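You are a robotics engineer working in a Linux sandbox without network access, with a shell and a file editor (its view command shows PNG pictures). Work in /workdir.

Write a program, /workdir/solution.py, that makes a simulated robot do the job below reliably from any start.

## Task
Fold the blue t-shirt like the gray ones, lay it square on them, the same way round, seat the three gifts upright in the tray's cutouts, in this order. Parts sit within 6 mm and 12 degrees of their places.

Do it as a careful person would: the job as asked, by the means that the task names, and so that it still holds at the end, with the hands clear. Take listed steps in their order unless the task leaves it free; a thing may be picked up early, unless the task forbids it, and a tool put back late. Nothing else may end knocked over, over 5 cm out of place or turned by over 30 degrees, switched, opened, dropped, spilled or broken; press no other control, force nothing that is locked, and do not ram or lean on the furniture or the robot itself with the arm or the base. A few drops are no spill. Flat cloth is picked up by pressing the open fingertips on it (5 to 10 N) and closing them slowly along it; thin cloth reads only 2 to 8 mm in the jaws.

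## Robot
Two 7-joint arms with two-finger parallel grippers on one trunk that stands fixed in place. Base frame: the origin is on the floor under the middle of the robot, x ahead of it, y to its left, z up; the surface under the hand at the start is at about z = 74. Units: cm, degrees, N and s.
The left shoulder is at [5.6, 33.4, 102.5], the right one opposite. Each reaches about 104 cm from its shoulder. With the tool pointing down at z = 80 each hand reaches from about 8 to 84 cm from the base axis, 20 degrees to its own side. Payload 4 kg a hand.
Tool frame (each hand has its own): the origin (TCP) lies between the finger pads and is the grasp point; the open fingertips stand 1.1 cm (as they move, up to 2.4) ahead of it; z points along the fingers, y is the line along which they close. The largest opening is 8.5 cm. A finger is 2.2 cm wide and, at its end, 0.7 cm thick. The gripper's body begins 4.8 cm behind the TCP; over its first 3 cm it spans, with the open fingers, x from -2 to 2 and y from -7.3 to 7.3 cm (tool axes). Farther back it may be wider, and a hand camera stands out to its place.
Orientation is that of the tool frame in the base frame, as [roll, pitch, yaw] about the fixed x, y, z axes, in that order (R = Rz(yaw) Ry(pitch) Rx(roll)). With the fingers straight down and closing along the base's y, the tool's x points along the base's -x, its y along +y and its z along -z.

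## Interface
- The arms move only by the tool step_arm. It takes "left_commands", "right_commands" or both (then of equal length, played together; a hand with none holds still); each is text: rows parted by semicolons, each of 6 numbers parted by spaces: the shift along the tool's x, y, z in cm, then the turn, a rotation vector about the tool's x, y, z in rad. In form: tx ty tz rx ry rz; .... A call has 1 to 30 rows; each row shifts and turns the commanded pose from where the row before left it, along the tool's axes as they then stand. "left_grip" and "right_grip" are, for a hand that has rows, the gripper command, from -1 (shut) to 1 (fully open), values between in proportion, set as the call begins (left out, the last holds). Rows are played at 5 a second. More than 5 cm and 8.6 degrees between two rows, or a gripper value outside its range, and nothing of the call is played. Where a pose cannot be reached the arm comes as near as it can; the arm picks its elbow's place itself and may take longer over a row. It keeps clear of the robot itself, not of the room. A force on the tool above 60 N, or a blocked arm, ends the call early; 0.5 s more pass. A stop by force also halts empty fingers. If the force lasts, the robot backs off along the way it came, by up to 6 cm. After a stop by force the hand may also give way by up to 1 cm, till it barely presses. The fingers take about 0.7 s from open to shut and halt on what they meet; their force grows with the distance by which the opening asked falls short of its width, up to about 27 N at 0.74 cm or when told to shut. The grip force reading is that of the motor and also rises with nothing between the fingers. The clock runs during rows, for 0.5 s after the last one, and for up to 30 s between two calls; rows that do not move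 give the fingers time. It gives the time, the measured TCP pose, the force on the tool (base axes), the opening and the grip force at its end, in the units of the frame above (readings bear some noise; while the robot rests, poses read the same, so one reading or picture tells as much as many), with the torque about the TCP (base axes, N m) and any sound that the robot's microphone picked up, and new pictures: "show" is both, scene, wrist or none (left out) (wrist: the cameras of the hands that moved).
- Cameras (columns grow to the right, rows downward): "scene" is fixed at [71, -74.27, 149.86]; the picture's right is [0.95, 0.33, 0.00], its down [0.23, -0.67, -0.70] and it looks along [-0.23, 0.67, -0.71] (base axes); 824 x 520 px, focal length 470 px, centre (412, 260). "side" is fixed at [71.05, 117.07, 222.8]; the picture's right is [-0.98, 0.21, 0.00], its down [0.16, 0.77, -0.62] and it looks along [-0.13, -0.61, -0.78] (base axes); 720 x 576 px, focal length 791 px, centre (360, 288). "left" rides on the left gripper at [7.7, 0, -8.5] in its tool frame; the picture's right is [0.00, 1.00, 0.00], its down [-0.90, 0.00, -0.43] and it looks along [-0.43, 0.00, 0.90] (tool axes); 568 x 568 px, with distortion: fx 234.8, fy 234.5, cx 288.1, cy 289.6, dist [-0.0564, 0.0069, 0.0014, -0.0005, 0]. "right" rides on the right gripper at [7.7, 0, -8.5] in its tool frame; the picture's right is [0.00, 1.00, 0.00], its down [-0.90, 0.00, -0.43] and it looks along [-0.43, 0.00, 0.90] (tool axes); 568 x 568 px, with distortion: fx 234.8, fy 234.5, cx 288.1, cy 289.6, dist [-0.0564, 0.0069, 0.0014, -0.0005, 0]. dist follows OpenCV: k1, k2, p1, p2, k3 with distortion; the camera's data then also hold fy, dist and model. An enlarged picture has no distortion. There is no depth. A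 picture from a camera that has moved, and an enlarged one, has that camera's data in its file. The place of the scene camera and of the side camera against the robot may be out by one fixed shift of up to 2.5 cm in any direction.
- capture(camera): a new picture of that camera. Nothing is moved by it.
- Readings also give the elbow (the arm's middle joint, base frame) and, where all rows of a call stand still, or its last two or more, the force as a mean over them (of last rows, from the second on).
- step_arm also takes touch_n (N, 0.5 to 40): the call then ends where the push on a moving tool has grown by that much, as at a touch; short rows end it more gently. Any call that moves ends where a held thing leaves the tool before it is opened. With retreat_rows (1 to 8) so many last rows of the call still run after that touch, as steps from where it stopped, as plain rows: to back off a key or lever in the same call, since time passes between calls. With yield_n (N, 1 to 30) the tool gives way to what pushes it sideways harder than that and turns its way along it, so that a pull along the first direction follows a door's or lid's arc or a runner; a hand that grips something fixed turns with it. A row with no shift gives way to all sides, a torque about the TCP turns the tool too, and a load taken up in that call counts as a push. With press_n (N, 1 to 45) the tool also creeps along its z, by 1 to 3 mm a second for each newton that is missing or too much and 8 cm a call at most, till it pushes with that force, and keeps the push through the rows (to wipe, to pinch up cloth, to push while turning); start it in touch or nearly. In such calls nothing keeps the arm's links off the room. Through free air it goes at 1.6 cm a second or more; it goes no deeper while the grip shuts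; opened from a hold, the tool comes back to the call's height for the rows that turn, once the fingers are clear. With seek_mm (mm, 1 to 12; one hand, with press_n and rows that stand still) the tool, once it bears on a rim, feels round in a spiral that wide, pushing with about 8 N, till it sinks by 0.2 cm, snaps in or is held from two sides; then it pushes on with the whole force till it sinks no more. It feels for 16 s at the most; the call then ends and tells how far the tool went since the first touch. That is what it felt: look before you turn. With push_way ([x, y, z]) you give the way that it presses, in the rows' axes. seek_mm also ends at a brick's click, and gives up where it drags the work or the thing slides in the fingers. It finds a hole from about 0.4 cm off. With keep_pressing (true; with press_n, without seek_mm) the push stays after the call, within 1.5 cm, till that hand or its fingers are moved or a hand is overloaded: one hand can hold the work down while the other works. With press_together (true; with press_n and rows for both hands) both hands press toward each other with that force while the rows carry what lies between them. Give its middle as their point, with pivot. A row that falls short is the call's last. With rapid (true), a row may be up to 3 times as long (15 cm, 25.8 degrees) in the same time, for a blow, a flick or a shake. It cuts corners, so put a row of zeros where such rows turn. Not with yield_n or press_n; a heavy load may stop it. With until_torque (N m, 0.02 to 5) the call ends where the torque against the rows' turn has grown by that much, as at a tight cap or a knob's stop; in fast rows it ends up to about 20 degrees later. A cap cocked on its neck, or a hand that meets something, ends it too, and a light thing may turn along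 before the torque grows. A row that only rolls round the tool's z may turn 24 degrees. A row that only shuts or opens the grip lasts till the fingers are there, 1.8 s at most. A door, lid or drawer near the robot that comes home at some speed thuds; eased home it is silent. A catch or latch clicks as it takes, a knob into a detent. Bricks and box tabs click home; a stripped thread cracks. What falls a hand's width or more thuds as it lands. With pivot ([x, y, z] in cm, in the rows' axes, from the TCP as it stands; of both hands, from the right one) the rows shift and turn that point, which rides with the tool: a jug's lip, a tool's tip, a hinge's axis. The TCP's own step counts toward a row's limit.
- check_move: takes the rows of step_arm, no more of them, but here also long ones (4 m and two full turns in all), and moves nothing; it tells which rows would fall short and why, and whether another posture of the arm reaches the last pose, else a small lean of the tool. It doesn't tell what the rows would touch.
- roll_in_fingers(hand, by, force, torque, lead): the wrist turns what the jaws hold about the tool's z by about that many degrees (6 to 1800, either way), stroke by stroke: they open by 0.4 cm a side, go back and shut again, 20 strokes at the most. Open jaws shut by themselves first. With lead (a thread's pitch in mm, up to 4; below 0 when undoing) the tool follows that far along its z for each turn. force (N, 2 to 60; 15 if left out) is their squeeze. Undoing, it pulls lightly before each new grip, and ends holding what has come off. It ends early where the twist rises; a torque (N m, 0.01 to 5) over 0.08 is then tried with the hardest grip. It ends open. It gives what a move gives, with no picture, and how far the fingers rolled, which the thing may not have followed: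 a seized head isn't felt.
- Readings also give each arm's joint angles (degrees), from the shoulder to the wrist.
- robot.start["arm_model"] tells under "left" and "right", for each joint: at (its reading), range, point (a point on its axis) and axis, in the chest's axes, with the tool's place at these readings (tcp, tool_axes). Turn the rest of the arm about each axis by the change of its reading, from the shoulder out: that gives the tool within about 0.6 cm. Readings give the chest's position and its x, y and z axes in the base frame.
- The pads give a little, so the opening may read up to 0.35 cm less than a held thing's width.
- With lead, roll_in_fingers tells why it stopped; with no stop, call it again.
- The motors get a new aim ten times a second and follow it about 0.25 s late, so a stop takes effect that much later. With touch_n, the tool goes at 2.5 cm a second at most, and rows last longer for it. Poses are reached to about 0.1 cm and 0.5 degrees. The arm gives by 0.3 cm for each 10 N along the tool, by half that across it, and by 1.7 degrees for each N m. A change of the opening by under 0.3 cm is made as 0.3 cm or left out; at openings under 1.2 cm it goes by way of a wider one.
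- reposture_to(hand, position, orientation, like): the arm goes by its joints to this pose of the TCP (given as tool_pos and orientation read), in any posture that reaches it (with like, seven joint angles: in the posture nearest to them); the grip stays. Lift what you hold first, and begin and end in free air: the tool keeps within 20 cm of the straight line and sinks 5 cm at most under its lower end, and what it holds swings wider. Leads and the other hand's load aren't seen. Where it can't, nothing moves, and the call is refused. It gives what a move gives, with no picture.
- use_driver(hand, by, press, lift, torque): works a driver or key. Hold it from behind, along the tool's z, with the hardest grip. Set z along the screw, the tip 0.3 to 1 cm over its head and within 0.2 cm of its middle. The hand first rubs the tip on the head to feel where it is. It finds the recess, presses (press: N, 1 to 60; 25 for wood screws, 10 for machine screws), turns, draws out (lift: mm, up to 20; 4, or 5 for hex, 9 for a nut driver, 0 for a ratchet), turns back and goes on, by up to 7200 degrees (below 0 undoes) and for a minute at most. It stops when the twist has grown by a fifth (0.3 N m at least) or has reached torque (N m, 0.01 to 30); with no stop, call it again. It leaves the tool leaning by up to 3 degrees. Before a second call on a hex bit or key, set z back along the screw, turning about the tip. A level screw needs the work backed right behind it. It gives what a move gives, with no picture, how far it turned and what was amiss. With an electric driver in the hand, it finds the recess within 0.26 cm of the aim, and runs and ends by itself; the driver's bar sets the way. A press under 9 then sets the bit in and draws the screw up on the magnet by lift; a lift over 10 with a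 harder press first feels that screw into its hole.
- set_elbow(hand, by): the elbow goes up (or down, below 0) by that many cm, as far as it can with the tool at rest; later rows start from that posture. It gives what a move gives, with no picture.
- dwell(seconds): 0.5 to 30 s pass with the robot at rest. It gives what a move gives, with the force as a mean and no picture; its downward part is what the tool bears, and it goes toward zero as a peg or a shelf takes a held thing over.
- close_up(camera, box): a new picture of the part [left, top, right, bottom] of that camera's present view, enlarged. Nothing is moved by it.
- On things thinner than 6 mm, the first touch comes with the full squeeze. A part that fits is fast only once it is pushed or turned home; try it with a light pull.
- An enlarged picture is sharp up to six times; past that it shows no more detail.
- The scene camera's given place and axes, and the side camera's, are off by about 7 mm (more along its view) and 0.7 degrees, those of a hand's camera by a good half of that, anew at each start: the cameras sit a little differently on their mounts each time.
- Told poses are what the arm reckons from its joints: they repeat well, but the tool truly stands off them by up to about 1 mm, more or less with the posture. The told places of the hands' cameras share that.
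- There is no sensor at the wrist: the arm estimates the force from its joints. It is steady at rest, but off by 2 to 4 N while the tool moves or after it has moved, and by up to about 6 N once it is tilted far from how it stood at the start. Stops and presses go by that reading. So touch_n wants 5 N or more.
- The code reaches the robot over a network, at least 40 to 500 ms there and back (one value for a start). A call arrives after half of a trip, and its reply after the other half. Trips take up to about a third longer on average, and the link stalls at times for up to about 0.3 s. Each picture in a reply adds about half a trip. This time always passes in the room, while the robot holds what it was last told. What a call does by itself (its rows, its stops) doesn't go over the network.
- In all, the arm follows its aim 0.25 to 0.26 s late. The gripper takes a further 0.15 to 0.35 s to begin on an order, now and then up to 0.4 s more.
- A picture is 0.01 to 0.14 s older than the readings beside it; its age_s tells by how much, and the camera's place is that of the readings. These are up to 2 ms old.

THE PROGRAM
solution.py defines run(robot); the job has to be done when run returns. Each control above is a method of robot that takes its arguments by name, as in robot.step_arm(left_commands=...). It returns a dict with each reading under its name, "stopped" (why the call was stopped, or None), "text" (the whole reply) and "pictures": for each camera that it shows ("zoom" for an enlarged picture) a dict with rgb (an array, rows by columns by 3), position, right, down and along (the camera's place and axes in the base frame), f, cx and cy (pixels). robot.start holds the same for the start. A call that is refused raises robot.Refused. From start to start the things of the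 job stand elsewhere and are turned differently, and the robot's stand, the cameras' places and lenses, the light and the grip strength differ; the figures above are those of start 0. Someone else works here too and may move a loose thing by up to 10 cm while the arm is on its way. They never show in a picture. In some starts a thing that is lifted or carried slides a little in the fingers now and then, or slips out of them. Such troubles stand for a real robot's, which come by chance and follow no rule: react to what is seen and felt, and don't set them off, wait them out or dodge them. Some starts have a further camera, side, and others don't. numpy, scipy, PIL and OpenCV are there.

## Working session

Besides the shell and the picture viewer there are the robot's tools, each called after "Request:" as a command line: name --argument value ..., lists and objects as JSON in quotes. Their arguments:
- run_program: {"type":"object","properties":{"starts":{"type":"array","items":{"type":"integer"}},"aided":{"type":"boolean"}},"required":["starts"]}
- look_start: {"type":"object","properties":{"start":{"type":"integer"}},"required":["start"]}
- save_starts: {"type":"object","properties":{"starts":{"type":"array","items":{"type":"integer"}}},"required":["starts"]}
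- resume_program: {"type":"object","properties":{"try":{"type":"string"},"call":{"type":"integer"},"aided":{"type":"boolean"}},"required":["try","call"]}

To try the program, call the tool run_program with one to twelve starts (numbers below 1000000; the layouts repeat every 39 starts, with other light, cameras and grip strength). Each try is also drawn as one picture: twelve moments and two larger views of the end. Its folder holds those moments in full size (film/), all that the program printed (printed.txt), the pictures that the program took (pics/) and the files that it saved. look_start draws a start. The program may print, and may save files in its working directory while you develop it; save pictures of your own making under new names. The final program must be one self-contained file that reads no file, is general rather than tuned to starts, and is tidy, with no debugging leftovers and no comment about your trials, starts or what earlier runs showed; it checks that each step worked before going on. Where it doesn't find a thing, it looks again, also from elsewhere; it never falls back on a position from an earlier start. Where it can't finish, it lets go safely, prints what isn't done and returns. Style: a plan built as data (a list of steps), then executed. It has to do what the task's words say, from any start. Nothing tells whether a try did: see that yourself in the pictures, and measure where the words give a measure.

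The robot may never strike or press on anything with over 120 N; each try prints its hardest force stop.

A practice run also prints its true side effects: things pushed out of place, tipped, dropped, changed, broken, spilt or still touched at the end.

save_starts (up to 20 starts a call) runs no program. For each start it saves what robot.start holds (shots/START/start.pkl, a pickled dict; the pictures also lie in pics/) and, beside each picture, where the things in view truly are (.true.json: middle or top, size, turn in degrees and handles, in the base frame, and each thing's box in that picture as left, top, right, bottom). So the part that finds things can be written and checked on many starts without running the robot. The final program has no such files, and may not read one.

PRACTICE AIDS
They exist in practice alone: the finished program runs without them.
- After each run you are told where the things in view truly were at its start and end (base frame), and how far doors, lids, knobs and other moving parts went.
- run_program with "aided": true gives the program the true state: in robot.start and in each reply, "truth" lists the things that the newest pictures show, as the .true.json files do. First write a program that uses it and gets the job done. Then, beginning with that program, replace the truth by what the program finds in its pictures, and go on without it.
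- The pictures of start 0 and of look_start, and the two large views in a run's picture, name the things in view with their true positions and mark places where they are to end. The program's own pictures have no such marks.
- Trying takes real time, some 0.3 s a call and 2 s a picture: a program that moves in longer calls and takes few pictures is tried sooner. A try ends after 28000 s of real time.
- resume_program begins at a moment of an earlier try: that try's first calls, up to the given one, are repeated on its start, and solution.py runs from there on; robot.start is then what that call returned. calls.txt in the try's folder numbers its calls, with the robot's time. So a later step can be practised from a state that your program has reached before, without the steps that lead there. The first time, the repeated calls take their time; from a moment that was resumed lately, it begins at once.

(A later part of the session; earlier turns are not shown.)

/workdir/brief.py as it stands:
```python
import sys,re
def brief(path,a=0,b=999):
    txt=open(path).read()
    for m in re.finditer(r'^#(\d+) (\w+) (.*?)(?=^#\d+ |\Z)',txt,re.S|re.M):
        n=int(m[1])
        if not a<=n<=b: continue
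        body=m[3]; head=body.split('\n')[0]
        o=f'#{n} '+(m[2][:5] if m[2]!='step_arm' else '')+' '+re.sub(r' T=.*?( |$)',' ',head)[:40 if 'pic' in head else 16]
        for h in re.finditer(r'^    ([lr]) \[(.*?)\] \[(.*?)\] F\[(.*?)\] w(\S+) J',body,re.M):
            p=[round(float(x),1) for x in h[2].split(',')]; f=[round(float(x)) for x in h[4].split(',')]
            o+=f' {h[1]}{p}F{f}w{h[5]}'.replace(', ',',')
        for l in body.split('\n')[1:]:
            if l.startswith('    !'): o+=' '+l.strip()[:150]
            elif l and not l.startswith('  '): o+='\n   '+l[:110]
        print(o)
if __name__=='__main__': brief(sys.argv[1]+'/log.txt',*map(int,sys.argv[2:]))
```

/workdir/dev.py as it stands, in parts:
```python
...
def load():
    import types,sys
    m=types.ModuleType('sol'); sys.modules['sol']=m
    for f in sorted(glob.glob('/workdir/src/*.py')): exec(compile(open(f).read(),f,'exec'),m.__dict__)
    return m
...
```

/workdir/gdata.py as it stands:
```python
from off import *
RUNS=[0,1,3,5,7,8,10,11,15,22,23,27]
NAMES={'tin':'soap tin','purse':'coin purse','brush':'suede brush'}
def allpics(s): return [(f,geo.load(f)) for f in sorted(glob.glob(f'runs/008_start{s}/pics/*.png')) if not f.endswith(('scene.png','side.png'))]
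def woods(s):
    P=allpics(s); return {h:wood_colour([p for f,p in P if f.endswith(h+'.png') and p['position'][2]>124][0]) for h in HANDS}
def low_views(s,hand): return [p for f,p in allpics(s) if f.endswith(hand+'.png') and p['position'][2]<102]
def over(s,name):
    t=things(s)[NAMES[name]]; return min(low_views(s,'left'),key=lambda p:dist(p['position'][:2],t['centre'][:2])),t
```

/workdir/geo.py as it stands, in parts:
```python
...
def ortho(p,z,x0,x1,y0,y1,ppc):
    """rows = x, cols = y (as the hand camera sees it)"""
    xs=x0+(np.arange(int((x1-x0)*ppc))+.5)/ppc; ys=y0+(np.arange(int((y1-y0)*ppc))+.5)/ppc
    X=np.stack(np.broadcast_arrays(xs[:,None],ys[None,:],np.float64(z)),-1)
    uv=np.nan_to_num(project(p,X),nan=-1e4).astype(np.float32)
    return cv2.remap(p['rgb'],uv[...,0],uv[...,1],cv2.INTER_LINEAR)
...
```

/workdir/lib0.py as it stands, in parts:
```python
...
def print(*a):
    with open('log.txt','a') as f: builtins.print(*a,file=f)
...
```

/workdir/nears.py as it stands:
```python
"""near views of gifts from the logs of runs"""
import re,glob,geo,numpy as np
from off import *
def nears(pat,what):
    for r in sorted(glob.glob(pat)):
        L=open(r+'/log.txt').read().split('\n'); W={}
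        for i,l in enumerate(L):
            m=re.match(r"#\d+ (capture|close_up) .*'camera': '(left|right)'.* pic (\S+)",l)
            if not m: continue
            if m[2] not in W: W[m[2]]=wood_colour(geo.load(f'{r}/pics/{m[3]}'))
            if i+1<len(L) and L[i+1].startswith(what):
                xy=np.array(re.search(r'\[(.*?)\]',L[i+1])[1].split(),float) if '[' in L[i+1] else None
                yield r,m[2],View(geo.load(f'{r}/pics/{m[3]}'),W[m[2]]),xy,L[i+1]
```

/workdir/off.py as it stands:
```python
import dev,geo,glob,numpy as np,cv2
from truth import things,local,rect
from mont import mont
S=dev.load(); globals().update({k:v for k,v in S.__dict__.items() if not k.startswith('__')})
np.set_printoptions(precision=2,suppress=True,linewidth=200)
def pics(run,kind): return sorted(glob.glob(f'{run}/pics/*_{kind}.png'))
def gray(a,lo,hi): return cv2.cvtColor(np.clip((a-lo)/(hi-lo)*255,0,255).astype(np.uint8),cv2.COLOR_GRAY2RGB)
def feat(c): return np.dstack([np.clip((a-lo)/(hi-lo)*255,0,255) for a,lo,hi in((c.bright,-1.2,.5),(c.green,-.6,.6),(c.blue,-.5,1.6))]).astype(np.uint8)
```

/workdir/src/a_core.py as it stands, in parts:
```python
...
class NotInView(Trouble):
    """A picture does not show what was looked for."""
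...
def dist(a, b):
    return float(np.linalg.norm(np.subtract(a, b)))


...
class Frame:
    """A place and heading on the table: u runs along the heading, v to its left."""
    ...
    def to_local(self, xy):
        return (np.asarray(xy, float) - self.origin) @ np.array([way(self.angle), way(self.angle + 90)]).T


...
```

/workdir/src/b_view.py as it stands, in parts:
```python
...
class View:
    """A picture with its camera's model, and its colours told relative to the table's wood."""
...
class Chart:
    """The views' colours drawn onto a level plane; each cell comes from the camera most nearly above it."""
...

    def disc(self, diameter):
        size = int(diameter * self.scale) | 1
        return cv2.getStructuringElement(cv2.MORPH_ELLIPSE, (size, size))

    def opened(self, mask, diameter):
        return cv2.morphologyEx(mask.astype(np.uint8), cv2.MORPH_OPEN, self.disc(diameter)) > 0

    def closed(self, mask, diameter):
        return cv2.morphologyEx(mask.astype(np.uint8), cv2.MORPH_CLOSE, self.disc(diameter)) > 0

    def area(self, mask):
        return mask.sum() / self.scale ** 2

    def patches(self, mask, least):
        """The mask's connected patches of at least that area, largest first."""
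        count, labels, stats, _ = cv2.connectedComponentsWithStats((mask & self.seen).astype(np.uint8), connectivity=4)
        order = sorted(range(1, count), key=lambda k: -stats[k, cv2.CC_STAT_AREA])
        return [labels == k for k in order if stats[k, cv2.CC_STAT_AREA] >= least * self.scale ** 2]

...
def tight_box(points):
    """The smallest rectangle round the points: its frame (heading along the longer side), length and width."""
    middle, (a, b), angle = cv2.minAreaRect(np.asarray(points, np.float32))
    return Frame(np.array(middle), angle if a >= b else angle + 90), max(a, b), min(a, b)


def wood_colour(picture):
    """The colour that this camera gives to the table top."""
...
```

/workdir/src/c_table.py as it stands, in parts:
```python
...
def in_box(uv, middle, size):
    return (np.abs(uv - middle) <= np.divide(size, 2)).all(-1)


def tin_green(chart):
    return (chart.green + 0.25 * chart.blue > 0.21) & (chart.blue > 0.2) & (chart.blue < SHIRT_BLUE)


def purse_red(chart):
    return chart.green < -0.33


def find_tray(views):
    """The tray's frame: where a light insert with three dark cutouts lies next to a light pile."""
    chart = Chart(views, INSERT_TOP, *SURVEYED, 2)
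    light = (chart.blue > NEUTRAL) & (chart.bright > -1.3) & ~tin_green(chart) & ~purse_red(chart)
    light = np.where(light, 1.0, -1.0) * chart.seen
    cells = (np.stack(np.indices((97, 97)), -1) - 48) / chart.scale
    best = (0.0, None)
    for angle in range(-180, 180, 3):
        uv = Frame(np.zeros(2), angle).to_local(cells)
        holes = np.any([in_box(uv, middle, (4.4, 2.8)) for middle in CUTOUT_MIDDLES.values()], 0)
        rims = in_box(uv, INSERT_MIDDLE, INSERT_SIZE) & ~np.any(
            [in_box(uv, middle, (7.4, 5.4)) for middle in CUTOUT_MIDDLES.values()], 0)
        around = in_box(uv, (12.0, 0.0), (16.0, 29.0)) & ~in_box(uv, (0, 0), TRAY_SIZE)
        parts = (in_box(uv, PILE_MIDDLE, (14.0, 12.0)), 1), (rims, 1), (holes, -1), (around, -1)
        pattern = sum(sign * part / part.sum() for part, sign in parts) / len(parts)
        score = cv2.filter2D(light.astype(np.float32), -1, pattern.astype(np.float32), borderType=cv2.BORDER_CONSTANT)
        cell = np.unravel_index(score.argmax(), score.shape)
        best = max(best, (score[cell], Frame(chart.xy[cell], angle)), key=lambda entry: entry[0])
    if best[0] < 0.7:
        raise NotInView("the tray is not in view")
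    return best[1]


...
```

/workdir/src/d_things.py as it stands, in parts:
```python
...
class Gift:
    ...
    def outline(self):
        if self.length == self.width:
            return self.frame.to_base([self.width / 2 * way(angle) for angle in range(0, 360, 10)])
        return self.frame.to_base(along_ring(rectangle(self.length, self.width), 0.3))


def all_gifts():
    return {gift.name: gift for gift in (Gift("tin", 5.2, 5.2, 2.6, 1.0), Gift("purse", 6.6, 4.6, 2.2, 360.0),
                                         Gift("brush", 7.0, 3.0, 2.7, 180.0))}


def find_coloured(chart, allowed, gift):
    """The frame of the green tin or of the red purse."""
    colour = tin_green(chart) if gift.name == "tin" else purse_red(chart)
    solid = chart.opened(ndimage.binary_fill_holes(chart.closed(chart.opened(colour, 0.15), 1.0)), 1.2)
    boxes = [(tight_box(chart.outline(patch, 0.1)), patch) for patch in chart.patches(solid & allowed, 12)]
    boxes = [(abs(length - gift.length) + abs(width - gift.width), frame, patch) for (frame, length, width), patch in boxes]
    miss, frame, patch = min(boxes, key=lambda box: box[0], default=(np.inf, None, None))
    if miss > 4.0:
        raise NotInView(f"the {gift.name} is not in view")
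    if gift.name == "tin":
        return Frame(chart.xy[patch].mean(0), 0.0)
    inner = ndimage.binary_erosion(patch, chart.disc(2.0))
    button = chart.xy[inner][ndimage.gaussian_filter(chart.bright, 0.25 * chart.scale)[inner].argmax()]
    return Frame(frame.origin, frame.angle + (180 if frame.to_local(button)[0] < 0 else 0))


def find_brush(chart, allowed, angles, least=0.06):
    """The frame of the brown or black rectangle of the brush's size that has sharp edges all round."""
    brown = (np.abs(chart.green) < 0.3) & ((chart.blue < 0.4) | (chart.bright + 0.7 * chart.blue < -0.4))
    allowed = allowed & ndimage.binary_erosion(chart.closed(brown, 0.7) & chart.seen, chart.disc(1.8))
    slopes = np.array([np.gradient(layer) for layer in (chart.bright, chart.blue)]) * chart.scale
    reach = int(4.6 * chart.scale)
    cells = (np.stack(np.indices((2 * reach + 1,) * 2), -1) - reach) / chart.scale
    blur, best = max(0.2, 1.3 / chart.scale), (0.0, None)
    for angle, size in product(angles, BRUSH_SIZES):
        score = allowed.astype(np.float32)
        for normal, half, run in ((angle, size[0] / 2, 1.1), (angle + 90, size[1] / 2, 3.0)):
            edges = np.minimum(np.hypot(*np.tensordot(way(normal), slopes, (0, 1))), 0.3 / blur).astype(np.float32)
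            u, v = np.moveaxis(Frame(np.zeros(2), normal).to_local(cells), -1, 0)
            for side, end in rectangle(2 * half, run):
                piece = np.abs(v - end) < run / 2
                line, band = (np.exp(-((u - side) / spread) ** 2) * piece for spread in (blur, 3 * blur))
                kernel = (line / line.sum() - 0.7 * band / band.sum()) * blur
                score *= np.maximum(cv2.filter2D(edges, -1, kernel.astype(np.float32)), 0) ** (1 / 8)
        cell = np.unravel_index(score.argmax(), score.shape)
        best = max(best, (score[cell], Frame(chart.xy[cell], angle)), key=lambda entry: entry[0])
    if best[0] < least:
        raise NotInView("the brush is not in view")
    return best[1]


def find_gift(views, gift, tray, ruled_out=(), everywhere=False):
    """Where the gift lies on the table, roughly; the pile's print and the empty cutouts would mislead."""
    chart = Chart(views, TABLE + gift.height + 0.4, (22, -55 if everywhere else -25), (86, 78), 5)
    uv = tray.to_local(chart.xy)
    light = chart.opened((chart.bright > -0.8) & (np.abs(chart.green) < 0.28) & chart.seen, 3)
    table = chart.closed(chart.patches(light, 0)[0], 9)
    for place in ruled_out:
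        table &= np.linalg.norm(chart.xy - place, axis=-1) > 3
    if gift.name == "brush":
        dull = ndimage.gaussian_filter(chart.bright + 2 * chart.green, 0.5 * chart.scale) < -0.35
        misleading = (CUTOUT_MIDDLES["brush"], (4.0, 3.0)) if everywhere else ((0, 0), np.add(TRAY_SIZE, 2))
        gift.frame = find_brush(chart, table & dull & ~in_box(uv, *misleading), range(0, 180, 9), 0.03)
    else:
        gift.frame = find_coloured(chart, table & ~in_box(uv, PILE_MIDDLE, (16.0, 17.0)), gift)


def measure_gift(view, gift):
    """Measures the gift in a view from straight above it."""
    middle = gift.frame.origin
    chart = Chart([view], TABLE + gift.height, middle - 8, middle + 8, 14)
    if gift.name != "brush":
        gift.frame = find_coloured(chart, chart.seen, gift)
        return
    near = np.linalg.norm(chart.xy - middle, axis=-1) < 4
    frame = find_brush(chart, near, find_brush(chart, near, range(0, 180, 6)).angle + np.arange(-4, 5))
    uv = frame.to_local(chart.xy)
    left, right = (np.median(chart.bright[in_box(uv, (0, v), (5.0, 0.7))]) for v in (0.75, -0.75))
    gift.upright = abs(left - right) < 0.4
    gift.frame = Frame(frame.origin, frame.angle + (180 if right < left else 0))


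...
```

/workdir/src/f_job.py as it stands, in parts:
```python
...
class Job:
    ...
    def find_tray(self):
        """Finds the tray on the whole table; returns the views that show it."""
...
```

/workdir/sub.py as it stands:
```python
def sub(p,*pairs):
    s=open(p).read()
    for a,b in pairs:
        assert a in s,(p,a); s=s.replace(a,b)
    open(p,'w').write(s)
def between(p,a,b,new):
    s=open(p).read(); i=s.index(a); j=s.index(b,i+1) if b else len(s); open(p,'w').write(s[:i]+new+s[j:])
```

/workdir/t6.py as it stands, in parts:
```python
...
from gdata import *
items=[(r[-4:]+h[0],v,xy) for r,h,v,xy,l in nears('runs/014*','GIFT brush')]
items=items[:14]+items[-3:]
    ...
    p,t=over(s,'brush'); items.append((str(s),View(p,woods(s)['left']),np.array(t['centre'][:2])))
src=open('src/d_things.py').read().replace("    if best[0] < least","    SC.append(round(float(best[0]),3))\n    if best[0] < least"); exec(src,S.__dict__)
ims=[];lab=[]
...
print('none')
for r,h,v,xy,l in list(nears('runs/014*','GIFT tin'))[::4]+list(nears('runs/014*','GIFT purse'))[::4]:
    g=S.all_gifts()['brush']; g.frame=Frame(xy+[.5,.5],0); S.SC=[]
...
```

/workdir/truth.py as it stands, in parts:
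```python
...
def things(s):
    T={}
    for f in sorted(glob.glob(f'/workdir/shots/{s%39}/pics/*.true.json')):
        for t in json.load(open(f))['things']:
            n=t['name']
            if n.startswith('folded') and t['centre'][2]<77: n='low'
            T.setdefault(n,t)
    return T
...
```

View /workdir/v/a.png

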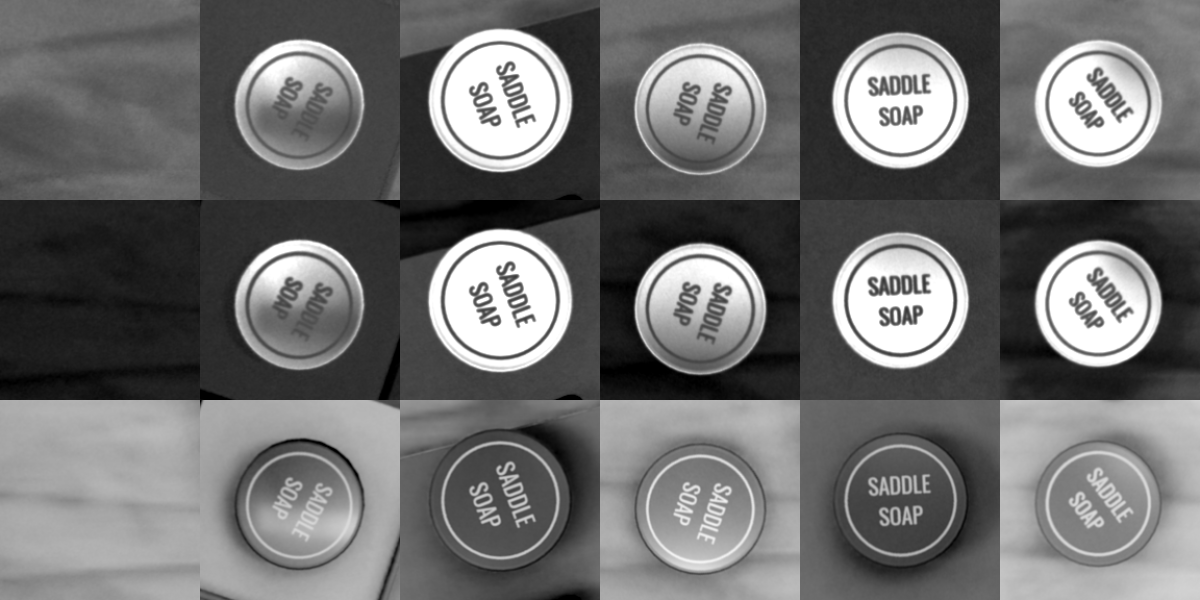

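```bash
cd /workdir; cat > e1.py <<'E'
from sub import *
between('src/d_things.py','def find_coloured(','def find_brush','''def find_tin(chart, allowed):
    """The frame at the centre of a green circle of the tin's size; glare may whiten much of the lid but its rim."""
    circles = []
    for patch in chart.patches(chart.closed(tin_green(chart), 0.6) & allowed, 5):
        if chart.area(chart.opened(patch, 1.2)) > 4:
            hull = cv2.convexHull(chart.xy[patch].astype(np.float32))[:, 0].astype(float)
            circles.append(optimize.least_squares(lambda x: np.linalg.norm(hull - x[:2], axis=1) - x[2],
                                                  [*hull.mean(0), 2.6], loss="soft_l1", f_scale=0.05).x)
    circles = [circle for circle in circles if 2.0 < circle[2] < 3.7]
    if not circles:
        raise NotInView("the tin is not in view")
    return Frame(min(circles, key=lambda circle: abs(circle[2] - 2.7))[:2], 0.0)


def find_purse(chart, allowed):
    """The frame of the red box of the purse's size, heading to its bright button."""
    solid = chart.opened(ndimage.binary_fill_holes(chart.closed(chart.opened(purse_red(chart), 0.15), 1.0)), 1.2)
    boxes = [(tight_box(chart.outline(patch, 0.1)), patch) for patch in chart.patches(solid & allowed, 12)]
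    boxes = [(abs(length - 6.6) + abs(width - 4.6), frame, patch) for (frame, length, width), patch in boxes]
    miss, frame, patch = min(boxes, key=lambda box: box[0], default=(np.inf, None, None))
    if miss > 4.0:
        raise NotInView("the purse is not in view")
    inner = ndimage.binary_erosion(patch, chart.disc(2.0))
    button = chart.xy[inner][ndimage.gaussian_filter(chart.bright, 0.25 * chart.scale)[inner].argmax()]
    return Frame(frame.origin, frame.angle + (180 if frame.to_local(button)[0] < 0 else 0))


''')
sub('src/d_things.py',
("        gift.frame = find_coloured(chart, table & ~in_box(uv, PILE_MIDDLE, (16.0, 17.0)), gift)","        gift.frame = FIND_BY_COLOUR[gift.name](chart, table & ~in_box(uv, PILE_MIDDLE, (16.0, 17.0)))"),
("        gift.frame = find_coloured(chart, chart.seen, gift)","        gift.frame = FIND_BY_COLOUR[gift.name](chart, chart.seen)"),
("def find_gift(",'FIND_BY_COLOUR = {"tin": find_tin, "purse": find_purse}\n\n\ndef find_gift('))
E
python3 e1.py; cat > t7.py <<'E'
from nears import *
for r,h,v,xy,l in nears('runs/01[45]*','GIFT tin'):
    g=S.all_gifts()['tin']; g.frame=Frame(xy+[.3,.3],0)
    try: S.measure_gift(v,g); d=g.frame.origin-xy
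    except Trouble as e: print(r[-4:],h,l,'NO'); continue
    if np.linalg.norm(d)>.04: print(r[-4:],h,l[5:32],d)
E
python3 t7.py; cat > t4.py <<'E'
from gdata import *
import time,re
for r in sorted(glob.glob('runs/0[01][0-9]_start*')):
    if int(r[5:8]) not in (8,11,13,14,15): continue
    s=int(r.split('start')[1]); T=things(s%39)
    P=[(f,geo.load(f)) for f in sorted(glob.glob(r+'/pics/00[3-7]_*.png')) if f.endswith(('left.png','right.png'))]
    try: V=[[View(p,wood_colour(p)) for f,p in P if f.endswith(h+'.png') and p['position'][2]>122][0] for h in HANDS]
    except IndexError: continue
    tray=find_tray(V); o=r[5:]
    for n,g in S.all_gifts().items():
        t=T[NAMES[n]]; t0=time.time()
        for ev in (False,True):
            try: S.find_gift(V,g,tray,(),ev); o+=f" | {n} {dist(g.frame.origin,t['centre'][:2]):.1f}"
            except Trouble as e: o+=f' | {e}'
    print(o)
E
python3 t4.py
```

```text
1015 left tin [57.94 31.97] 0.0 True [-0.17 -0.  ]
1015 right tin [44.75  3.96] 0.0 True [-0.01  0.05]
1015 right tin [44.91  3.46] 0.0 True [-0.03  0.34]
1015 right tin [ 67.68 -39.2 ] 0.0 Tru [-0.24  0.23]
1015 right tin [45.16  3.43] 0.0 True [0.   0.36]
1015 right tin [45.22  3.3 ] 0.0 True [-0.02  0.33]
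1015 right tin [45.22  3.35] 0.0 True [0.33 0.03]
1015 right tin [45.26  3.35] 0.0 True [-0.33 -0.03]
1015 right tin [45.23  3.35] 0.0 True [-0.02  0.31]
1015 right tin [ 68.22 -39.3 ] 0.0 Tru [-0.76  0.39]
1015 right tin not seen at [ 68.2 -39. [-0.8  0.4]
1015 right tin not seen at [ 67.4 -39. [0.06 0.08]
1015 right tin not seen at [ 67.4 -39. [0.05 0.09]
1015 right tin not seen at [ 67.4 -38. [ 0.04 -0.01]
1015 right tin not seen at [ 67.4 -39. [0.05 0.1 ]
1022 left tin [64.01 42.64] 0.0 True [-0.72  0.15]
1022 right tin [39.33  6.24] 0.0 True [0.15 0.06]
1024 left tin [41.03 47.97] 0.0 True [ 0.19 -0.5 ]
1024 right tin [48.23  3.96] 0.0 True [-0.63 -0.22]
1029 left tin [58.67 55.54] 0.0 True [-0.23  0.09]
1029 right tin [54.14 11.95] 0.0 True [ 0.38 -0.42]
1029 right tin [ 75.01 -10.25] 0.0 Tru [ 0.19 -0.54]
1029 right tin [54.01 11.87] 0.0 True [ 0.4  -0.41]
1029 right tin [53.98 11.85] 0.0 True [-0.4 -0.4]
1029 right tin [54.   11.87] 0.0 True [0.41 0.39]
1029 right tin [54.   11.86] 0.0 True [ 0.41 -0.42]
1029 right tin [ 75.05 -10.44] 0.0 Tru [ 0.19 -0.56]
1029 right tin [54.03 11.88] 0.0 True [ 0.41 -0.41]
1029 right tin [54.05 11.9 ] 0.0 True [-0.41 -0.41]
1029 right tin [54.05 11.87] 0.0 True [0.41 0.41]
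1029 right tin [54.08 11.86] 0.0 True [ 0.39 -0.42]
1029 right tin [ 75.07 -10.48] 0.0 Tru [ 0.17 -0.54]
1029 right tin [54.09 11.86] 0.0 True [ 0.39 -0.42]
1029 right tin [54.07 11.87] 0.0 True [-0.42 -0.39]
1029 right tin [54.07 11.89] 0.0 True [0.42 0.39]
1029 right tin [54.1  11.87] 0.0 True [ 0.4  -0.42]
1029 right tin [ 75.1 -10.5] 0.0 True [ 0.18 -0.55]
1029 right tin [54.06 12.01] 0.0 True [ 0.4  -0.42]
1029 right tin [54.05 12.01] 0.0 True [-0.42 -0.4 ]
1029 right tin [54.04 12.01] 0.0 True [0.42 0.41]
1029 right tin [54.06 12.02] 0.0 True [ 0.41 -0.41]
1029 right tin [ 75.09 -10.56] 0.0 Tru [ 0.18 -0.54]
1029 right tin [54.02 11.9 ] 0.0 True [ 0.39 -0.41]
1029 right tin [54.01 11.91] 0.0 True [-0.42 -0.4 ]
1029 right tin [53.99 11.91] 0.0 True [0.41 0.41]
1029 right tin [54.01 11.89] 0.0 True [ 0.4 -0.4]
1037 left tin [60.64 63.5 ] 0.0 True [0.14 0.46]
1037 right tin [44.18  7.81] 0.0 True [ 0.05 -0.02]
1038 left tin [52.48 48.54] 0.0 True [-0.34 -0.19]
1038 right tin [42.55 -2.87] 0.0 True [-0.23 -0.2 ]
1038 right tin [42.87 -2.97] 0.0 True [-0.73 -0.19]
1038 right tin [ 67.69 -31.92] 0.0 Tru [-0.3   0.59]
1038 right GIFT tin not seen at [ 67.7 -31.9] NO
1038 right tin [ 59.65 -12.65] 0.0 Tru [-0.75  0.04]
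1038 right tin [47.93 -0.16] 0.0 True [-0.73 -0.19]
1038 right tin [47.97 -0.16] 0.0 True [-0.19  0.72]
1038 right tin [47.99 -0.15] 0.0 True [ 0.19 -0.73]
1038 right tin [47.94 -0.15] 0.0 True [-0.72 -0.2 ]
1038 right tin [ 67.96 -32.39] 0.0 Tru [-0.7   0.28]
1038 right tin [47.94 -0.13] 0.0 True [-0.72 -0.19]
1038 right tin [47.94 -0.08] 0.0 True [-0.2   0.72]
1038 right tin [47.94 -0.14] 0.0 True [ 0.2  -0.72]
1038 right tin [47.95 -0.11] 0.0 True [-0.75 -0.21]
1038 right tin [ 68.05 -32.68] 0.0 Tru [-0.72  0.31]
1038 right tin [47.99 -0.06] 0.0 True [-0.75 -0.19]
1038 right tin [47.95 -0.08] 0.0 True [-0.2   0.76]
1038 right tin [47.94 -0.06] 0.0 True [ 0.2  -0.75]
1038 right tin [47.93 -0.07] 0.0 True [-0.74 -0.21]
1038 right tin [ 68.   -32.81] 0.0 Tru [-0.22  0.72]
1038 right tin [ 4.809e+01 -1.000e-02] [-0.76 -0.2 ]
1038 right tin [ 4.809e+01 -2.000e-02] [-0.19  0.75]
1038 right tin [4.805e+01 2.000e-02] 0 [ 0.19 -0.75]
1038 right tin [4.805e+01 3.000e-02] 0 [-0.73 -0.19]
1038 right tin [ 67.67 -32.69] 0.0 Tru [-0.36  0.54]
1038 right tin [ 4.806e+01 -3.000e-02] [-0.73 -0.18]
1038 right tin [ 4.804e+01 -2.000e-02] [-0.17  0.73]
1038 right tin [ 4.808e+01 -4.000e-02] [ 0.18 -0.72]
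1038 right tin [ 4.806e+01 -3.000e-02] [-0.74 -0.2 ]
1032 left tin [50.52 52.57] 0.0 True [-0.08  0.01]
1032 left tin [50.22 51.96] 0.0 True [ 0.6  -0.28]
1032 right tin [40.14  3.88] 0.0 True [0.23 0.09]
1032 right tin [ 64.47 -13.85] 0.0 Tru [ 0.24 -0.04]
1033 left tin [45.44 37.44] 0.0 True [ 0.25 -0.46]
1033 right tin [56.02 -7.74] 0.0 True [0.18 0.01]
1033 right tin [55.95 -8.44] 0.0 True [ 0.34 -0.  ]
1033 right tin [55.42 -7.91] 0.0 True [0.78 0.2 ]
1033 right tin not seen at [55.4 -7.9] [ 8.23 -1.91]
1033 right tin not seen at [ 63.3 -10. [0.3  0.26]
1033 right tin not seen at [ 63.3 -10. [0.3  0.26]
1033 right tin not seen at [ 63.3 -10. [0.28 0.36]
1033 right tin not seen at [ 63.3 -10. [0.3  0.23]
1033 right tin not seen at [ 63.3 -10. [0.31 0.24]
1033 right tin not seen at [ 63.3 -10. [0.3  0.23]
1036 left tin [60.51 44.88] 0.0 True [ 0.24 -0.31]
1036 right tin [40.07  2.04] 0.0 True [ 0.13 -0.09]
1036 right tin not seen at [ 75.4 -18. [ 0.18 -0.12]
1036 right tin not seen at [ 75.4 -18. [ 0.19 -0.13]
1036 right tin not seen at [ 75.5 -18. [0.07 0.18]
1036 right tin not seen at [ 75.4 -18. [ 0.17 -0.04]
1036 right tin not seen at [ 75.4 -18. [ 0.18 -0.12]
1036 right tin not seen at [ 75.4 -18. [ 0.15 -0.02]
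1036 right tin not seen at [ 75.4 -18. [ 0.17 -0.13]
1036 right tin not seen at [ 75.4 -18. [ 0.17 -0.04]
1042 left tin [47.08 55.52] 0.0 True [-0.49 -0.29]
1042 right tin [40.18  4.28] 0.0 True [ 0.16 -0.32]
1042 right tin [ 66.83 -11.46] 0.0 Tru [-0.01 -0.36]
1054 left tin [57.98 32.  ] 0.0 True [0.44 0.37]
1054 left tin [64.45 35.06] 0.0 True [1.16 0.37]
1054 left tin [65.09 35.03] 0.0 True [0.41 0.39]
1054 right tin [40.55 20.36] 0.0 True [-0.45  0.02]
1054 right tin [40.24 20.48] 0.0 True [-0.05 -0.21]
1054 right tin [ 67.25 -38.88] 0.0 Tru [0.16 0.14]
1063 left tin [40.98 48.01] 0.0 True [ 0.43 -0.05]
1063 right tin [48.11  2.07] 0.0 True [-0.05 -0.49]
1063 right tin [ 56.96 -15.22] 0.0 Tru [-0.21 -0.45]
008_start0 | tin 0.6 | tin 0.6 | purse 0.6 | purse 0.6 | brush 0.5 | brush 0.5
008_start1 | tin 0.5 | tin 0.5 | purse 0.3 | purse 0.3 | brush 1.0 | brush 1.0
008_start10 | tin 0.6 | tin 0.6 | purse 0.6 | purse 0.6 | brush 0.6 | brush 0.6
008_start11 | tin 0.2 | tin 0.2 | purse 0.4 | purse 0.4 | brush 0.3 | brush 71.1
008_start15 | tin 0.4 | tin 0.4 | purse 0.2 | purse 0.2 | brush 0.4 | brush 0.4
008_start22 | tin 0.1 | tin 0.1 | purse 0.5 | purse 0.5 | brush 0.4 | brush 0.4
008_start23 | tin 0.8 | tin 0.8 | purse 0.3 | purse 0.3 | brush 0.5 | brush 0.5
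008_start27 | tin 0.3 | tin 0.3 | purse 0.2 | purse 0.2 | brush 0.5 | brush 0.5
008_start3 | tin 0.2 | tin 0.2 | purse 0.4 | purse 0.4 | brush 0.8 | brush 0.8
008_start5 | tin 0.9 | tin 0.9 | purse 0.6 | purse 0.6 | brush 0.7 | brush 0.7
008_start7 | tin 0.5 | tin 0.5 | purse 0.9 | purse 0.9 | brush 0.4 | brush 0.4
008_start8 | tin 1.0 | tin 1.0 | purse 0.9 | purse 0.9 | brush 0.8 | brush 68.1
011_start39 | tin 0.7 | tin 0.7 | purse 0.6 | purse 0.6 | brush 0.5 | brush 0.5
011_start42 | tin 0.5 | tin 0.5 | purse 0.6 | purse 0.6 | brush 0.5 | brush 0.5
011_start44 | tin 0.3 | tin 0.3 | purse 0.2 | purse 0.2 | brush 0.1 | brush 107.8
011_start49 | tin 0.3 | tin 0.3 | purse 0.5 | purse 0.5 | brush 1.2 | brush 102.0
011_start50 | tin 0.6 | tin 0.6 | purse 0.7 | purse 0.7 | brush 0.5 | brush 0.5
011_start62 | tin 0.5 | tin 0.5 | purse 0.4 | purse 0.4 | brush 0.7 | brush 0.7
013_start101 | tin 0.6 | tin 0.6 | purse 0.7 | purse 0.7 | brush 0.8 | brush 0.8
013_start78 | tin 0.3 | tin 0.3 | purse 0.3 | purse 0.3 | brush 0.3 | brush 0.3
013_start80 | tin 0.2 | tin 0.2 | purse 0.3 | purse 0.3 | brush 0.2 | brush 0.2
013_start81 | tin 0.5 | tin 0.5 | purse 0.4 | purse 0.4 | brush 0.3 | brush 0.3
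013_start83 | tin 0.4 | tin 0.4 | purse 0.1 | purse 0.1 | brush 0.3 | brush 0.3
013_start86 | tin 0.4 | tin 0.4 | purse 0.6 | purse 0.6 | brush 0.4 | brush 0.4
014_start1015 | tin 0.4 | tin 0.4 | purse 0.5 | purse 0.5 | brush 0.3 | brush 0.3
014_start1022 | tin 0.6 | tin 0.6 | purse 0.6 | purse 0.6 | brush 0.8 | brush 0.8
014_start1024 | tin 1.0 | tin 1.0 | purse 0.8 | purse 0.8 | brush 1.4 | brush 1.4
014_start1029 | tin 0.5 | tin 0.5 | purse 0.3 | purse 0.3 | brush 0.7 | brush 0.7
014_start1037 | tin 1.1 | tin 1.1 | purse 0.7 | purse 0.7 | brush 1.1 | brush 1.1
014_start1038 | tin 0.4 | tin 0.4 | purse 0.4 | purse 0.4 | brush 0.4 | brush 0.4
015_start1032 | tin 0.7 | tin 0.7 | purse 0.8 | purse 0.8 | brush 1.2 | brush 1.2
015_start1033 | the tin is not in view | the tin is not in view | purse 0.4 | purse 0.4 | brush 0.4 | brush 0.4
015_start1036 | tin 0.4 | tin 0.4 | purse 0.4 | purse 0.4 | brush 0.9 | brush 0.9
015_start1042 | tin 0.7 | tin 0.7 | purse 0.5 | purse 0.5 | brush 2.1 | brush 2.1
015_start1054 | tin 0.7 | tin 0.7 | purse 0.8 | purse 0.8 | brush 0.6 | brush 0.6
015_start1063 | tin 0.5 | tin 0.5 | purse 0.6 | purse 0.6 | brush 0.5 | brush 102.6
```

```bash
cd /workdir; cat > e1.py <<'E'
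from sub import *
between('src/d_things.py','def find_tin(','def find_purse','''def find_tin(chart, allowed):
    """The frame at the centre of a green circle of the tin's size; glare may whiten much of the lid but its rim."""
    green = tin_green(chart) & chart.seen
    radii = np.linalg.norm(chart.around(4.0), axis=-1)
    lid, beside = np.abs(radii - 2.1) < 0.5, np.abs(radii - 3.5) < 0.4
    score = allowed * cv2.filter2D(green.astype(np.float32), -1, np.float32(lid / lid.sum() - beside / beside.sum()))
    if score.max() < 0.3:
        raise NotInView("the tin is not in view")
    middle = chart.xy[np.unravel_index(score.argmax(), score.shape)]
    patch = chart.patches(chart.closed(green, 0.5) & (np.linalg.norm(chart.xy - middle, axis=-1) < 3.5), 0)[0]
    hull = cv2.convexHull(chart.xy[patch].astype(np.float32))[:, 0].astype(float)
    circle = optimize.least_squares(lambda x: np.linalg.norm(hull - x[:2], axis=1) - x[2], [*middle, 2.6],
                                    loss="cauchy", f_scale=0.05).x
    return Frame(circle[:2] if dist(circle[:2], middle) < 1.2 else middle, 0.0)


''')
sub('src/d_things.py',('''    reach = int(4.6 * chart.scale)
    cells = (np.stack(np.indices((2 * reach + 1,) * 2), -1) - reach) / chart.scale
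''','''    cells = chart.around(4.6)
'''))
sub('src/c_table.py',("    cells = (np.stack(np.indices((97, 97)), -1) - 48) / chart.scale\n","    cells = chart.around(24.0)\n"))
sub('src/b_view.py',('''    def disc(self, diameter):''','''    def around(self, reach):
        """The offsets of the cells in a square pattern that reaches that far from its middle."""
        count = int(reach * self.scale)
        return (np.stack(np.indices((2 * count + 1,) * 2), -1) - count) / self.scale

    def disc(self, diameter):'''))
E
python3 e1.py; cat > t7.py <<'E'
from nears import *
src=open('src/d_things.py').read().replace("    if score.max() < 0.3","    SC.append(round(float(score.max()),2))\n    if score.max() < 0.3").replace("    return Frame(circle[:2] if","    RR.append((circle[2],dist(circle[:2],middle)))\n    return Frame(circle[:2] if"); exec(src,S.__dict__); S.SC=[]; S.RR=[]
for r,h,v,xy,l in nears('runs/01[45]*','GIFT tin'):
    g=S.all_gifts()['tin']; g.frame=Frame(xy+[.3,.3],0)
    try: S.measure_gift(v,g); d=g.frame.origin-xy
    except Trouble as e: print(r[-4:],h,l,'NO'); continue
print(sorted(S.SC)[:22]); R=np.array(S.RR); print(np.percentile(R,[0,5,25,50,75,95,100],axis=0).T)
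S.SC=[]
for r,h,v,xy,l in list(nears('runs/015*','GIFT purse'))+list(nears('runs/015*','GIFT brush')):
    g=S.all_gifts()['tin']; g.frame=Frame(xy+[.3,.3],0)
    try: S.measure_gift(v,g)
    except Trouble as e: pass
print(sorted(S.SC))
E
python3 t7.py; sed -i 's/for ev in (False,True)/for ev in (True,)/; s/for n,g in S.all_gifts().items():/for n,g in list(S.all_gifts().items())[:1]:/; s/print(o)/print(o[-16:],end=" ")/' t4.py; python3 t4.py
```

```text
1038 right GIFT tin not seen at [ 67.7 -31.9] NO
[0.0, 0.38, 0.47, 0.48, 0.48, 0.48, 0.48, 0.49, 0.5, 0.5, 0.5, 0.5, 0.5, 0.51, 0.56, 0.59, 0.59, 0.59, 0.6, 0.6, 0.6, 0.6]
[[2.45 2.51 2.52 2.57 2.65 2.77 2.87]
 [0.   0.01 0.02 0.04 0.06 0.14 0.28]]
[0.0, 0.0, 0.0, 0.0, 0.0, 0.0, 0.0, 0.0, 0.0, 0.0, 0.0, 0.0, 0.0, 0.0, 0.0, 0.0, 0.0, 0.0, 0.0, 0.0, 0.0, 0.0, 0.0, 0.0, 0.0, 0.0, 0.0, 0.0, 0.0, 0.0, 0.0, 0.0, 0.0, 0.0, 0.0, 0.0, 0.0, 0.0, 0.0, 0.0, 0.0, 0.02, 0.08, 0.1, 0.11, 0.18, 0.3, 0.3, 0.41, 0.41, 0.52, 0.66, 0.72, 0.83]
start0 | tin 0.6 start1 | tin 0.5 tart10 | tin 0.6 tart11 | tin 0.1 tart15 | tin 0.4 tart22 | tin 0.1 tart23 | tin 0.8 tart27 | tin 0.3 start3 | tin 0.2 start5 | tin 0.9 start7 | tin 0.5 start8 | tin 1.0 tart39 | tin 0.7 tart42 | tin 0.5 tart44 | tin 0.3 tart49 | tin 0.3 tart50 | tin 0.6 tart62 | tin 0.5 art101 | tin 0.6 tart78 | tin 0.3 tart80 | tin 0.2 tart81 | tin 0.5 tart83 | tin 0.4 tart86 | tin 0.4 rt1015 | tin 0.4 rt1022 | tin 0.6 rt1024 | tin 1.0 rt1029 | tin 0.5 rt1037 | tin 1.1 rt1038 | tin 0.4 rt1032 | tin 0.7 n is not in view rt1036 | tin 0.4 rt1042 | tin 0.8 rt1054 | tin 0.7 rt1063 | tin 0.5 
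```

```bash
cd /workdir; python3 brief.py runs/015_start1054 | grep -n "==\|: the\|: a move" | head -30; grep -n "stand the brush" -A45 runs/015_start1054/log.txt | cut -c1-200 | head -60
```

```text
7:   == find the gifts
24:   == calibrate the left camera
32:   == bring the tin
40:   bring the tin: the left hand does not hold the tin
44:   == bring the tin
58:#41  3s sim 3.2  l[40.0,20.2,76.3]F[-2,-1,-1]w5.19/28.5 ! stopped in row 13 (left hand): the force on the tool changed by as much as was asked; the commanded pose now lies on the row's line, as far along as
65:   == calibrate the right camera
73:   == seat the tin
87:#62  16s sim 1.7  r[67.7,-39.0,79.1]F[-2,0,0]w5.16/28.4 ! stopped in row 6 (right hand): the force on the tool changed by as much as was asked; the commanded pose now lies on the row's line, as far along as
96:#69  3s sim 2.4  r[67.3,-38.9,79.5]F[-2,-1,3]w0.0/21.5 ! stopped in row 9 (right hand): the force on the tool changed by as much as was asked; the commanded pose now lies on the row's line, as far along as
99:   == bring the purse
109:#79  2s sim 2.3  r[39.8,19.6,77.8]F[1,-2,1]w4.61/28.6 ! stopped in row 9 (right hand): the force on the tool changed by as much as was asked; the commanded pose now lies on the row's line, as far along as
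115:   == seat the purse
129:#95  3s sim 1.8  r[65.6,-46.3,78.8]F[-1,0,1]w4.61/28.4 ! stopped in row 6 (right hand): the force on the tool changed by as much as was asked; the commanded pose now lies on the row's line, as far along as
138:#102  2s sim 2.4  r[65.3,-46.2,79.1]F[-2,0,2]w0.0/19.1 ! stopped in row 10 (right hand): the force on the tool changed by as much as was asked; the commanded pose now lies on the row's line, as far along a
141:   == bring the brush
152:#113  3s sim 2.2  l[39.9,20.1,77.8]F[-1,-1,-1]w2.73/28.8 ! stopped in row 8 (left hand): the force on the tool changed by as much as was asked; the commanded pose now lies on the row's line, as far along as 
159:   == stand the brush up
168:#127  2s sim 1.5  r[39.0,21.0,84.6]F[0,0,-1]w8.41/0.1 ! right hand out of reach, approached as far as the arm can: row 4 (row 4: the arm would meet the other arm; short by 2.1 cm and 0.0 degrees)
169:#128  1s sim 0.8  r[39.0,21.0,84.6]F[0,0,-1]w8.41/0.1 ! right hand out of reach, approached as far as the arm can: row 1 (row 1: the arm would meet the other arm; short by 4.4 cm and 0.0 degrees)
170:   stand the brush up: a move ended early: fell short
174:   == bring the brush
179:   == stand the brush up
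180:   == seat the brush
203:#152  2s sim 2.3  r[63.4,-53.1,79.6]F[-2,0,3]w0.0/19.2 ! stopped in row 9 (right hand): the force on the tool changed by as much as was asked; the commanded pose now lies on the row's line, as far along as
206:   == take the hands away
266:== stand the brush up
267-#119 step_arm 4s sim 6.7 T=259.0
268-    r [40.99, 20.13, 79.42] [-179.8, 27.8, -31.2] F[-3.9, -0.6, 3.0] w8.53/0.0 J[40, 64, -11, 53, -18, 70, -69]
269-#120 step_arm 1s sim 0.7 T=259.7
270-    r [40.77, 19.96, 79.51] [-180.0, 28.2, -30.7] F[-1.6, -0.2, 1.2] w8.53/0.1 J[39, 64, -12, 53, -18, 71, -69]
271-#121 step_arm 1s sim 1.8 T=261.5
272-    r [40.73, 20.04, 76.53] [-180.0, 28.3, -30.8] F[-2.6, 0.0, 1.8] w8.53/0.1 J[39, 67, -12, 54, -18, 68, -68]
273-#122 step_arm 2s sim 1.7 T=263.2
274-    r [40.71, 20.01, 76.53] [-180.0, 28.3, -30.8] F[-2.6, -0.8, 1.4] w6.99/28.9 J[39, 67, -12, 54, -18, 68, -68]
275-#123 step_arm 4s sim 4.0 T=267.2
276-    r [39.03, 20.98, 80.63] [-179.9, -58.0, -30.8] F[-0.8, -1.0, -2.6] w6.99/29.1 J[87, 76, 18, 44, 36, 86, -121]
277-#124 step_arm 3s sim 1.0 T=268.2
278-    r [39.04, 21.03, 77.69] [-179.9, -57.9, -30.8] F[0.1, -0.1, -0.9] w6.99/28.6 J[86, 80, 18, 42, 36, 85, -122]
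279-#125 step_arm 2s sim 1.9 T=270.1
280-    r [39.03, 20.98, 76.69] [-180.0, -57.9, -30.7] F[0.9, -0.1, -0.5] w6.99/28.5 J[86, 80, 18, 42, 36, 84, -123]
281-#126 step_arm 2s sim 1.8 T=271.9
282-    r [39.03, 20.98, 76.69] [-180.0, -57.9, -30.7] F[1.1, 0.0, -0.2] w8.41/0.0 J[86, 80, 18, 42, 36, 84, -123]
283-#127 step_arm 2s sim 1.5 T=273.4
284-    r [39.03, 21.01, 84.64] [-180.0, -57.8, -30.7] F[0.3, -0.1, -1.1] w8.41/0.1 J[87, 73, 18, 45, 36, 87, -118]
285-    ! right hand out of reach, approached as far as the arm can: row 4 (row 4: the arm would meet the other arm; short by 2.1 cm and 0.0 degrees)
286-#128 step_arm 1s sim 0.8 T=274.2
287-    r [39.03, 21.01, 84.61] [180.0, -57.9, -30.7] F[0.4, -0.1, -0.9] w8.41/0.1 J[87, 73, 18, 45, 36, 87, -118]
288-    ! right hand out of reach, approached as far as the arm can: row 1 (row 1: the arm would meet the other arm; short by 4.4 cm and 0.0 degrees)
289:stand the brush up: a move ended early: fell short
290->> put_shirt_down
291-#129 step_arm 3s sim 1.9 T=276.1
292-    l [40.03, 47.84, 108.18] [-179.6, 0.0, 0.1] F[-0.4, -0.8, -0.5] w3.48/0.1 J[-35, 9, -13, 91, 2, 81, 21]
293-    r [39.03, 21.01, 84.6] [180.0, -57.9, -30.7] F[0.3, 0.1, -0.9] w3.51/0.0 J[87, 73, 18, 45, 36, 87, -118]
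294-#130 step_arm 3s sim 2.8 T=278.9
295-    l [40.01, 47.81, 114.16] [-179.6, -0.1, 0.0] F[-1.2, -0.8, -1.2] w3.48/0.0 J[-26, 8, -3, 81, 1, 91, 23]
296-    r [39.03, 21.08, 100.05] [-179.7, -29.7, -30.8] F[-1.7, 0.7, -2.6] w3.51/0.1 J[74, 52, 6, 40, 24, 93, -100]
297-== bring the brush
298-#131 step_arm 1s sim 0.9 T=279.8
299-    l [40.03, 47.79, 108.13] [-179.7, 0.0, 0.1] F[0.1, -1.1, -0.2] w3.48/0.1 J[-26, 8, -3, 91, 1, 81, 23]
300-#132 step_arm 3s sim 3.4 T=283.2
301-    r [35.68, 14.09, 91.23] [-180.0, -0.1, 57.6] F[-1.7, -0.7, -0.4] w3.51/0.2 J[45, 42, -24, 73, 17, 68, -12]
302-#133 close_up 1s {'camera': 'right', 'box': [198, 58, 378, 263]} pic 163_zoom.png
303-GIFT brush [40.   20.93] 61 True
304:== stand the brush up
305-== seat the brush
306-#134 step_arm 6s sim 8.0 T=291.2
307-    r [55.9, -50.88, 90.08] [179.9, 0.0, -19.6] F[-2.5, 0.0, -0.3] w3.51/0.1 J[-22, 37, -3, 81, 2, 62, -2]
308-#135 close_up 1s {'camera': 'right', 'box': [193, 54, 375, 259]} pic 165_zoom.png
309-CUT [ 63.42 -53.21] -15.0
310-#136 step_arm 5s sim 4.9 T=296.1
311-    r [35.91, 14.44, 91.22] [-180.0, 0.3, 57.2] F[-1.8, -0.9, -0.6] w3.51/0.0 J[45, 43, -25, 72, 18, 69, -13]
312-#137 close_up 1s {'camera': 'right', 'box': [197, 55, 378, 262]} pic 167_zoom.png
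313-GIFT brush [40.   20.93] 61 True
314-#138 step_arm 6s sim 4.6 T=300.7
315-    r [40.02, 20.89, 81.06] [179.8, -0.1, 60.6] F[-3.1, -1.3, -0.7] w5.6/0.0 J[49, 59, -22, 58, 21, 67, -9]
316-#139 step_arm 2s sim 0.8 T=301.5
317-    r [40.04, 20.87, 81.08] [-179.7, 0.1, 61.1] F[-2.2, -0.7, -1.4] w5.6/0.0 J[48, 59, -23, 58, 21, 67, -8]
318-#140 step_arm 2s sim 1.7 T=303.2
319-    r [40.0, 20.87, 77.97] [-179.7, 0.1, 61.1] F[-0.6, -1.6, 0.7] w5.6/0.1 J[48, 62, -22, 59, 21, 64, -8]
320-#141 step_arm 3s sim 2.0 T=305.2
321-    r [40.01, 20.86, 77.99] [-179.7, 0.1, 61.1] F[-0.6, -1.5, 1.0] w2.99/28.7 J[48, 62, -22, 59, 21, 64, -8]
322-#142 step_arm 25s sim 6.6 T=311.8
323-    r [64.41, -50.55, 82.68] [180.0, 0.2, -14.6] F[-1.3, 1.8, -0.7] w2.99/29.0 J[-21, 53, -8, 65, 7, 63, -2]
324-#143 step_arm 1s sim 0.7 T=312.5
325-    r [63.69, -53.14, 82.63] [179.8, 0.1, -14.9] F[-3.1, -1.0, -1.2] w2.99/28.5 J[-24, 53, -9, 65, 8, 63, -1]
```

```bash
cd /workdir; sed -n 12,30p runs/015_start1033/log.txt | grep -v "^ " | cut -c1-100; cat > t8.py <<'E'
from gdata import *
r='runs/015_start1033'
P=[(f,geo.load(f)) for f in sorted(glob.glob(r+'/pics/0[01][0-9]_*.png')) if f.endswith(('left.png','right.png'))]
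print([(f[-14:],p['position'].round()) for f,p in P])
V=[[View(p,wood_colour(p)) for f,p in P if f.endswith(h+'.png') and p['position'][2]>122][0] for h in HANDS]
ch=Chart(V,77,(35,20),(70,55),10)
print([np.median(l[170:180,60:80]) for l in (ch.blue,ch.green)],[np.median(l[95:115,165:185]) for l in (ch.blue,ch.green)])
p=[p for f,p in P if f.endswith('left.png') and p['position'][2]>122][0]
cv2.imwrite('v/a.png',np.hstack([geo.ortho(p,77,35,70,20,55,10)[:,:,::-1],gray(ch.green+.25*ch.blue,-.1,.5),gray(tin_green(ch)*1.,0,1),gray(ch.blue,0,1.5)]))
E
python3 t8.py
```

```text
== find the gifts
#6 step_arm 7s sim 6.3 T=23.0
#7 capture 2s {'camera': 'left'} pic 010_left.png
#8 capture 1s {'camera': 'right'} pic 011_right.png
#9 step_arm 4s sim 2.0 T=25.0
#10 capture 2s {'camera': 'left'} pic 013_left.png
#11 capture 1s {'camera': 'right'} pic 014_right.png
#12 step_arm 2s sim 1.8 T=26.8
#13 capture 1s {'camera': 'left'} pic 016_left.png
#14 capture 1s {'camera': 'right'} pic 017_right.png
#15 step_arm 4s sim 3.0 T=29.8
#16 step_arm 5s sim 2.6 T=32.4
[('s/000_left.png', array([ 37.,  30., 120.])), ('/000_right.png', array([ 38.,  -7., 117.])), ('s/006_left.png', array([ 56.,  30., 124.])), ('/007_right.png', array([ 56., -30., 125.])), ('s/010_left.png', array([ 56.,  30., 124.])), ('/011_right.png', array([ 56., -30., 125.])), ('s/013_left.png', array([ 56.,  30., 124.])), ('/014_right.png', array([ 56., -30., 125.])), ('s/016_left.png', array([ 50.,  20., 124.])), ('/017_right.png', array([ 50., -20., 124.]))]
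[np.float32(0.12861831), np.float32(-0.031439554)] [np.float32(0.6621649), np.float32(-0.017002352)]
```

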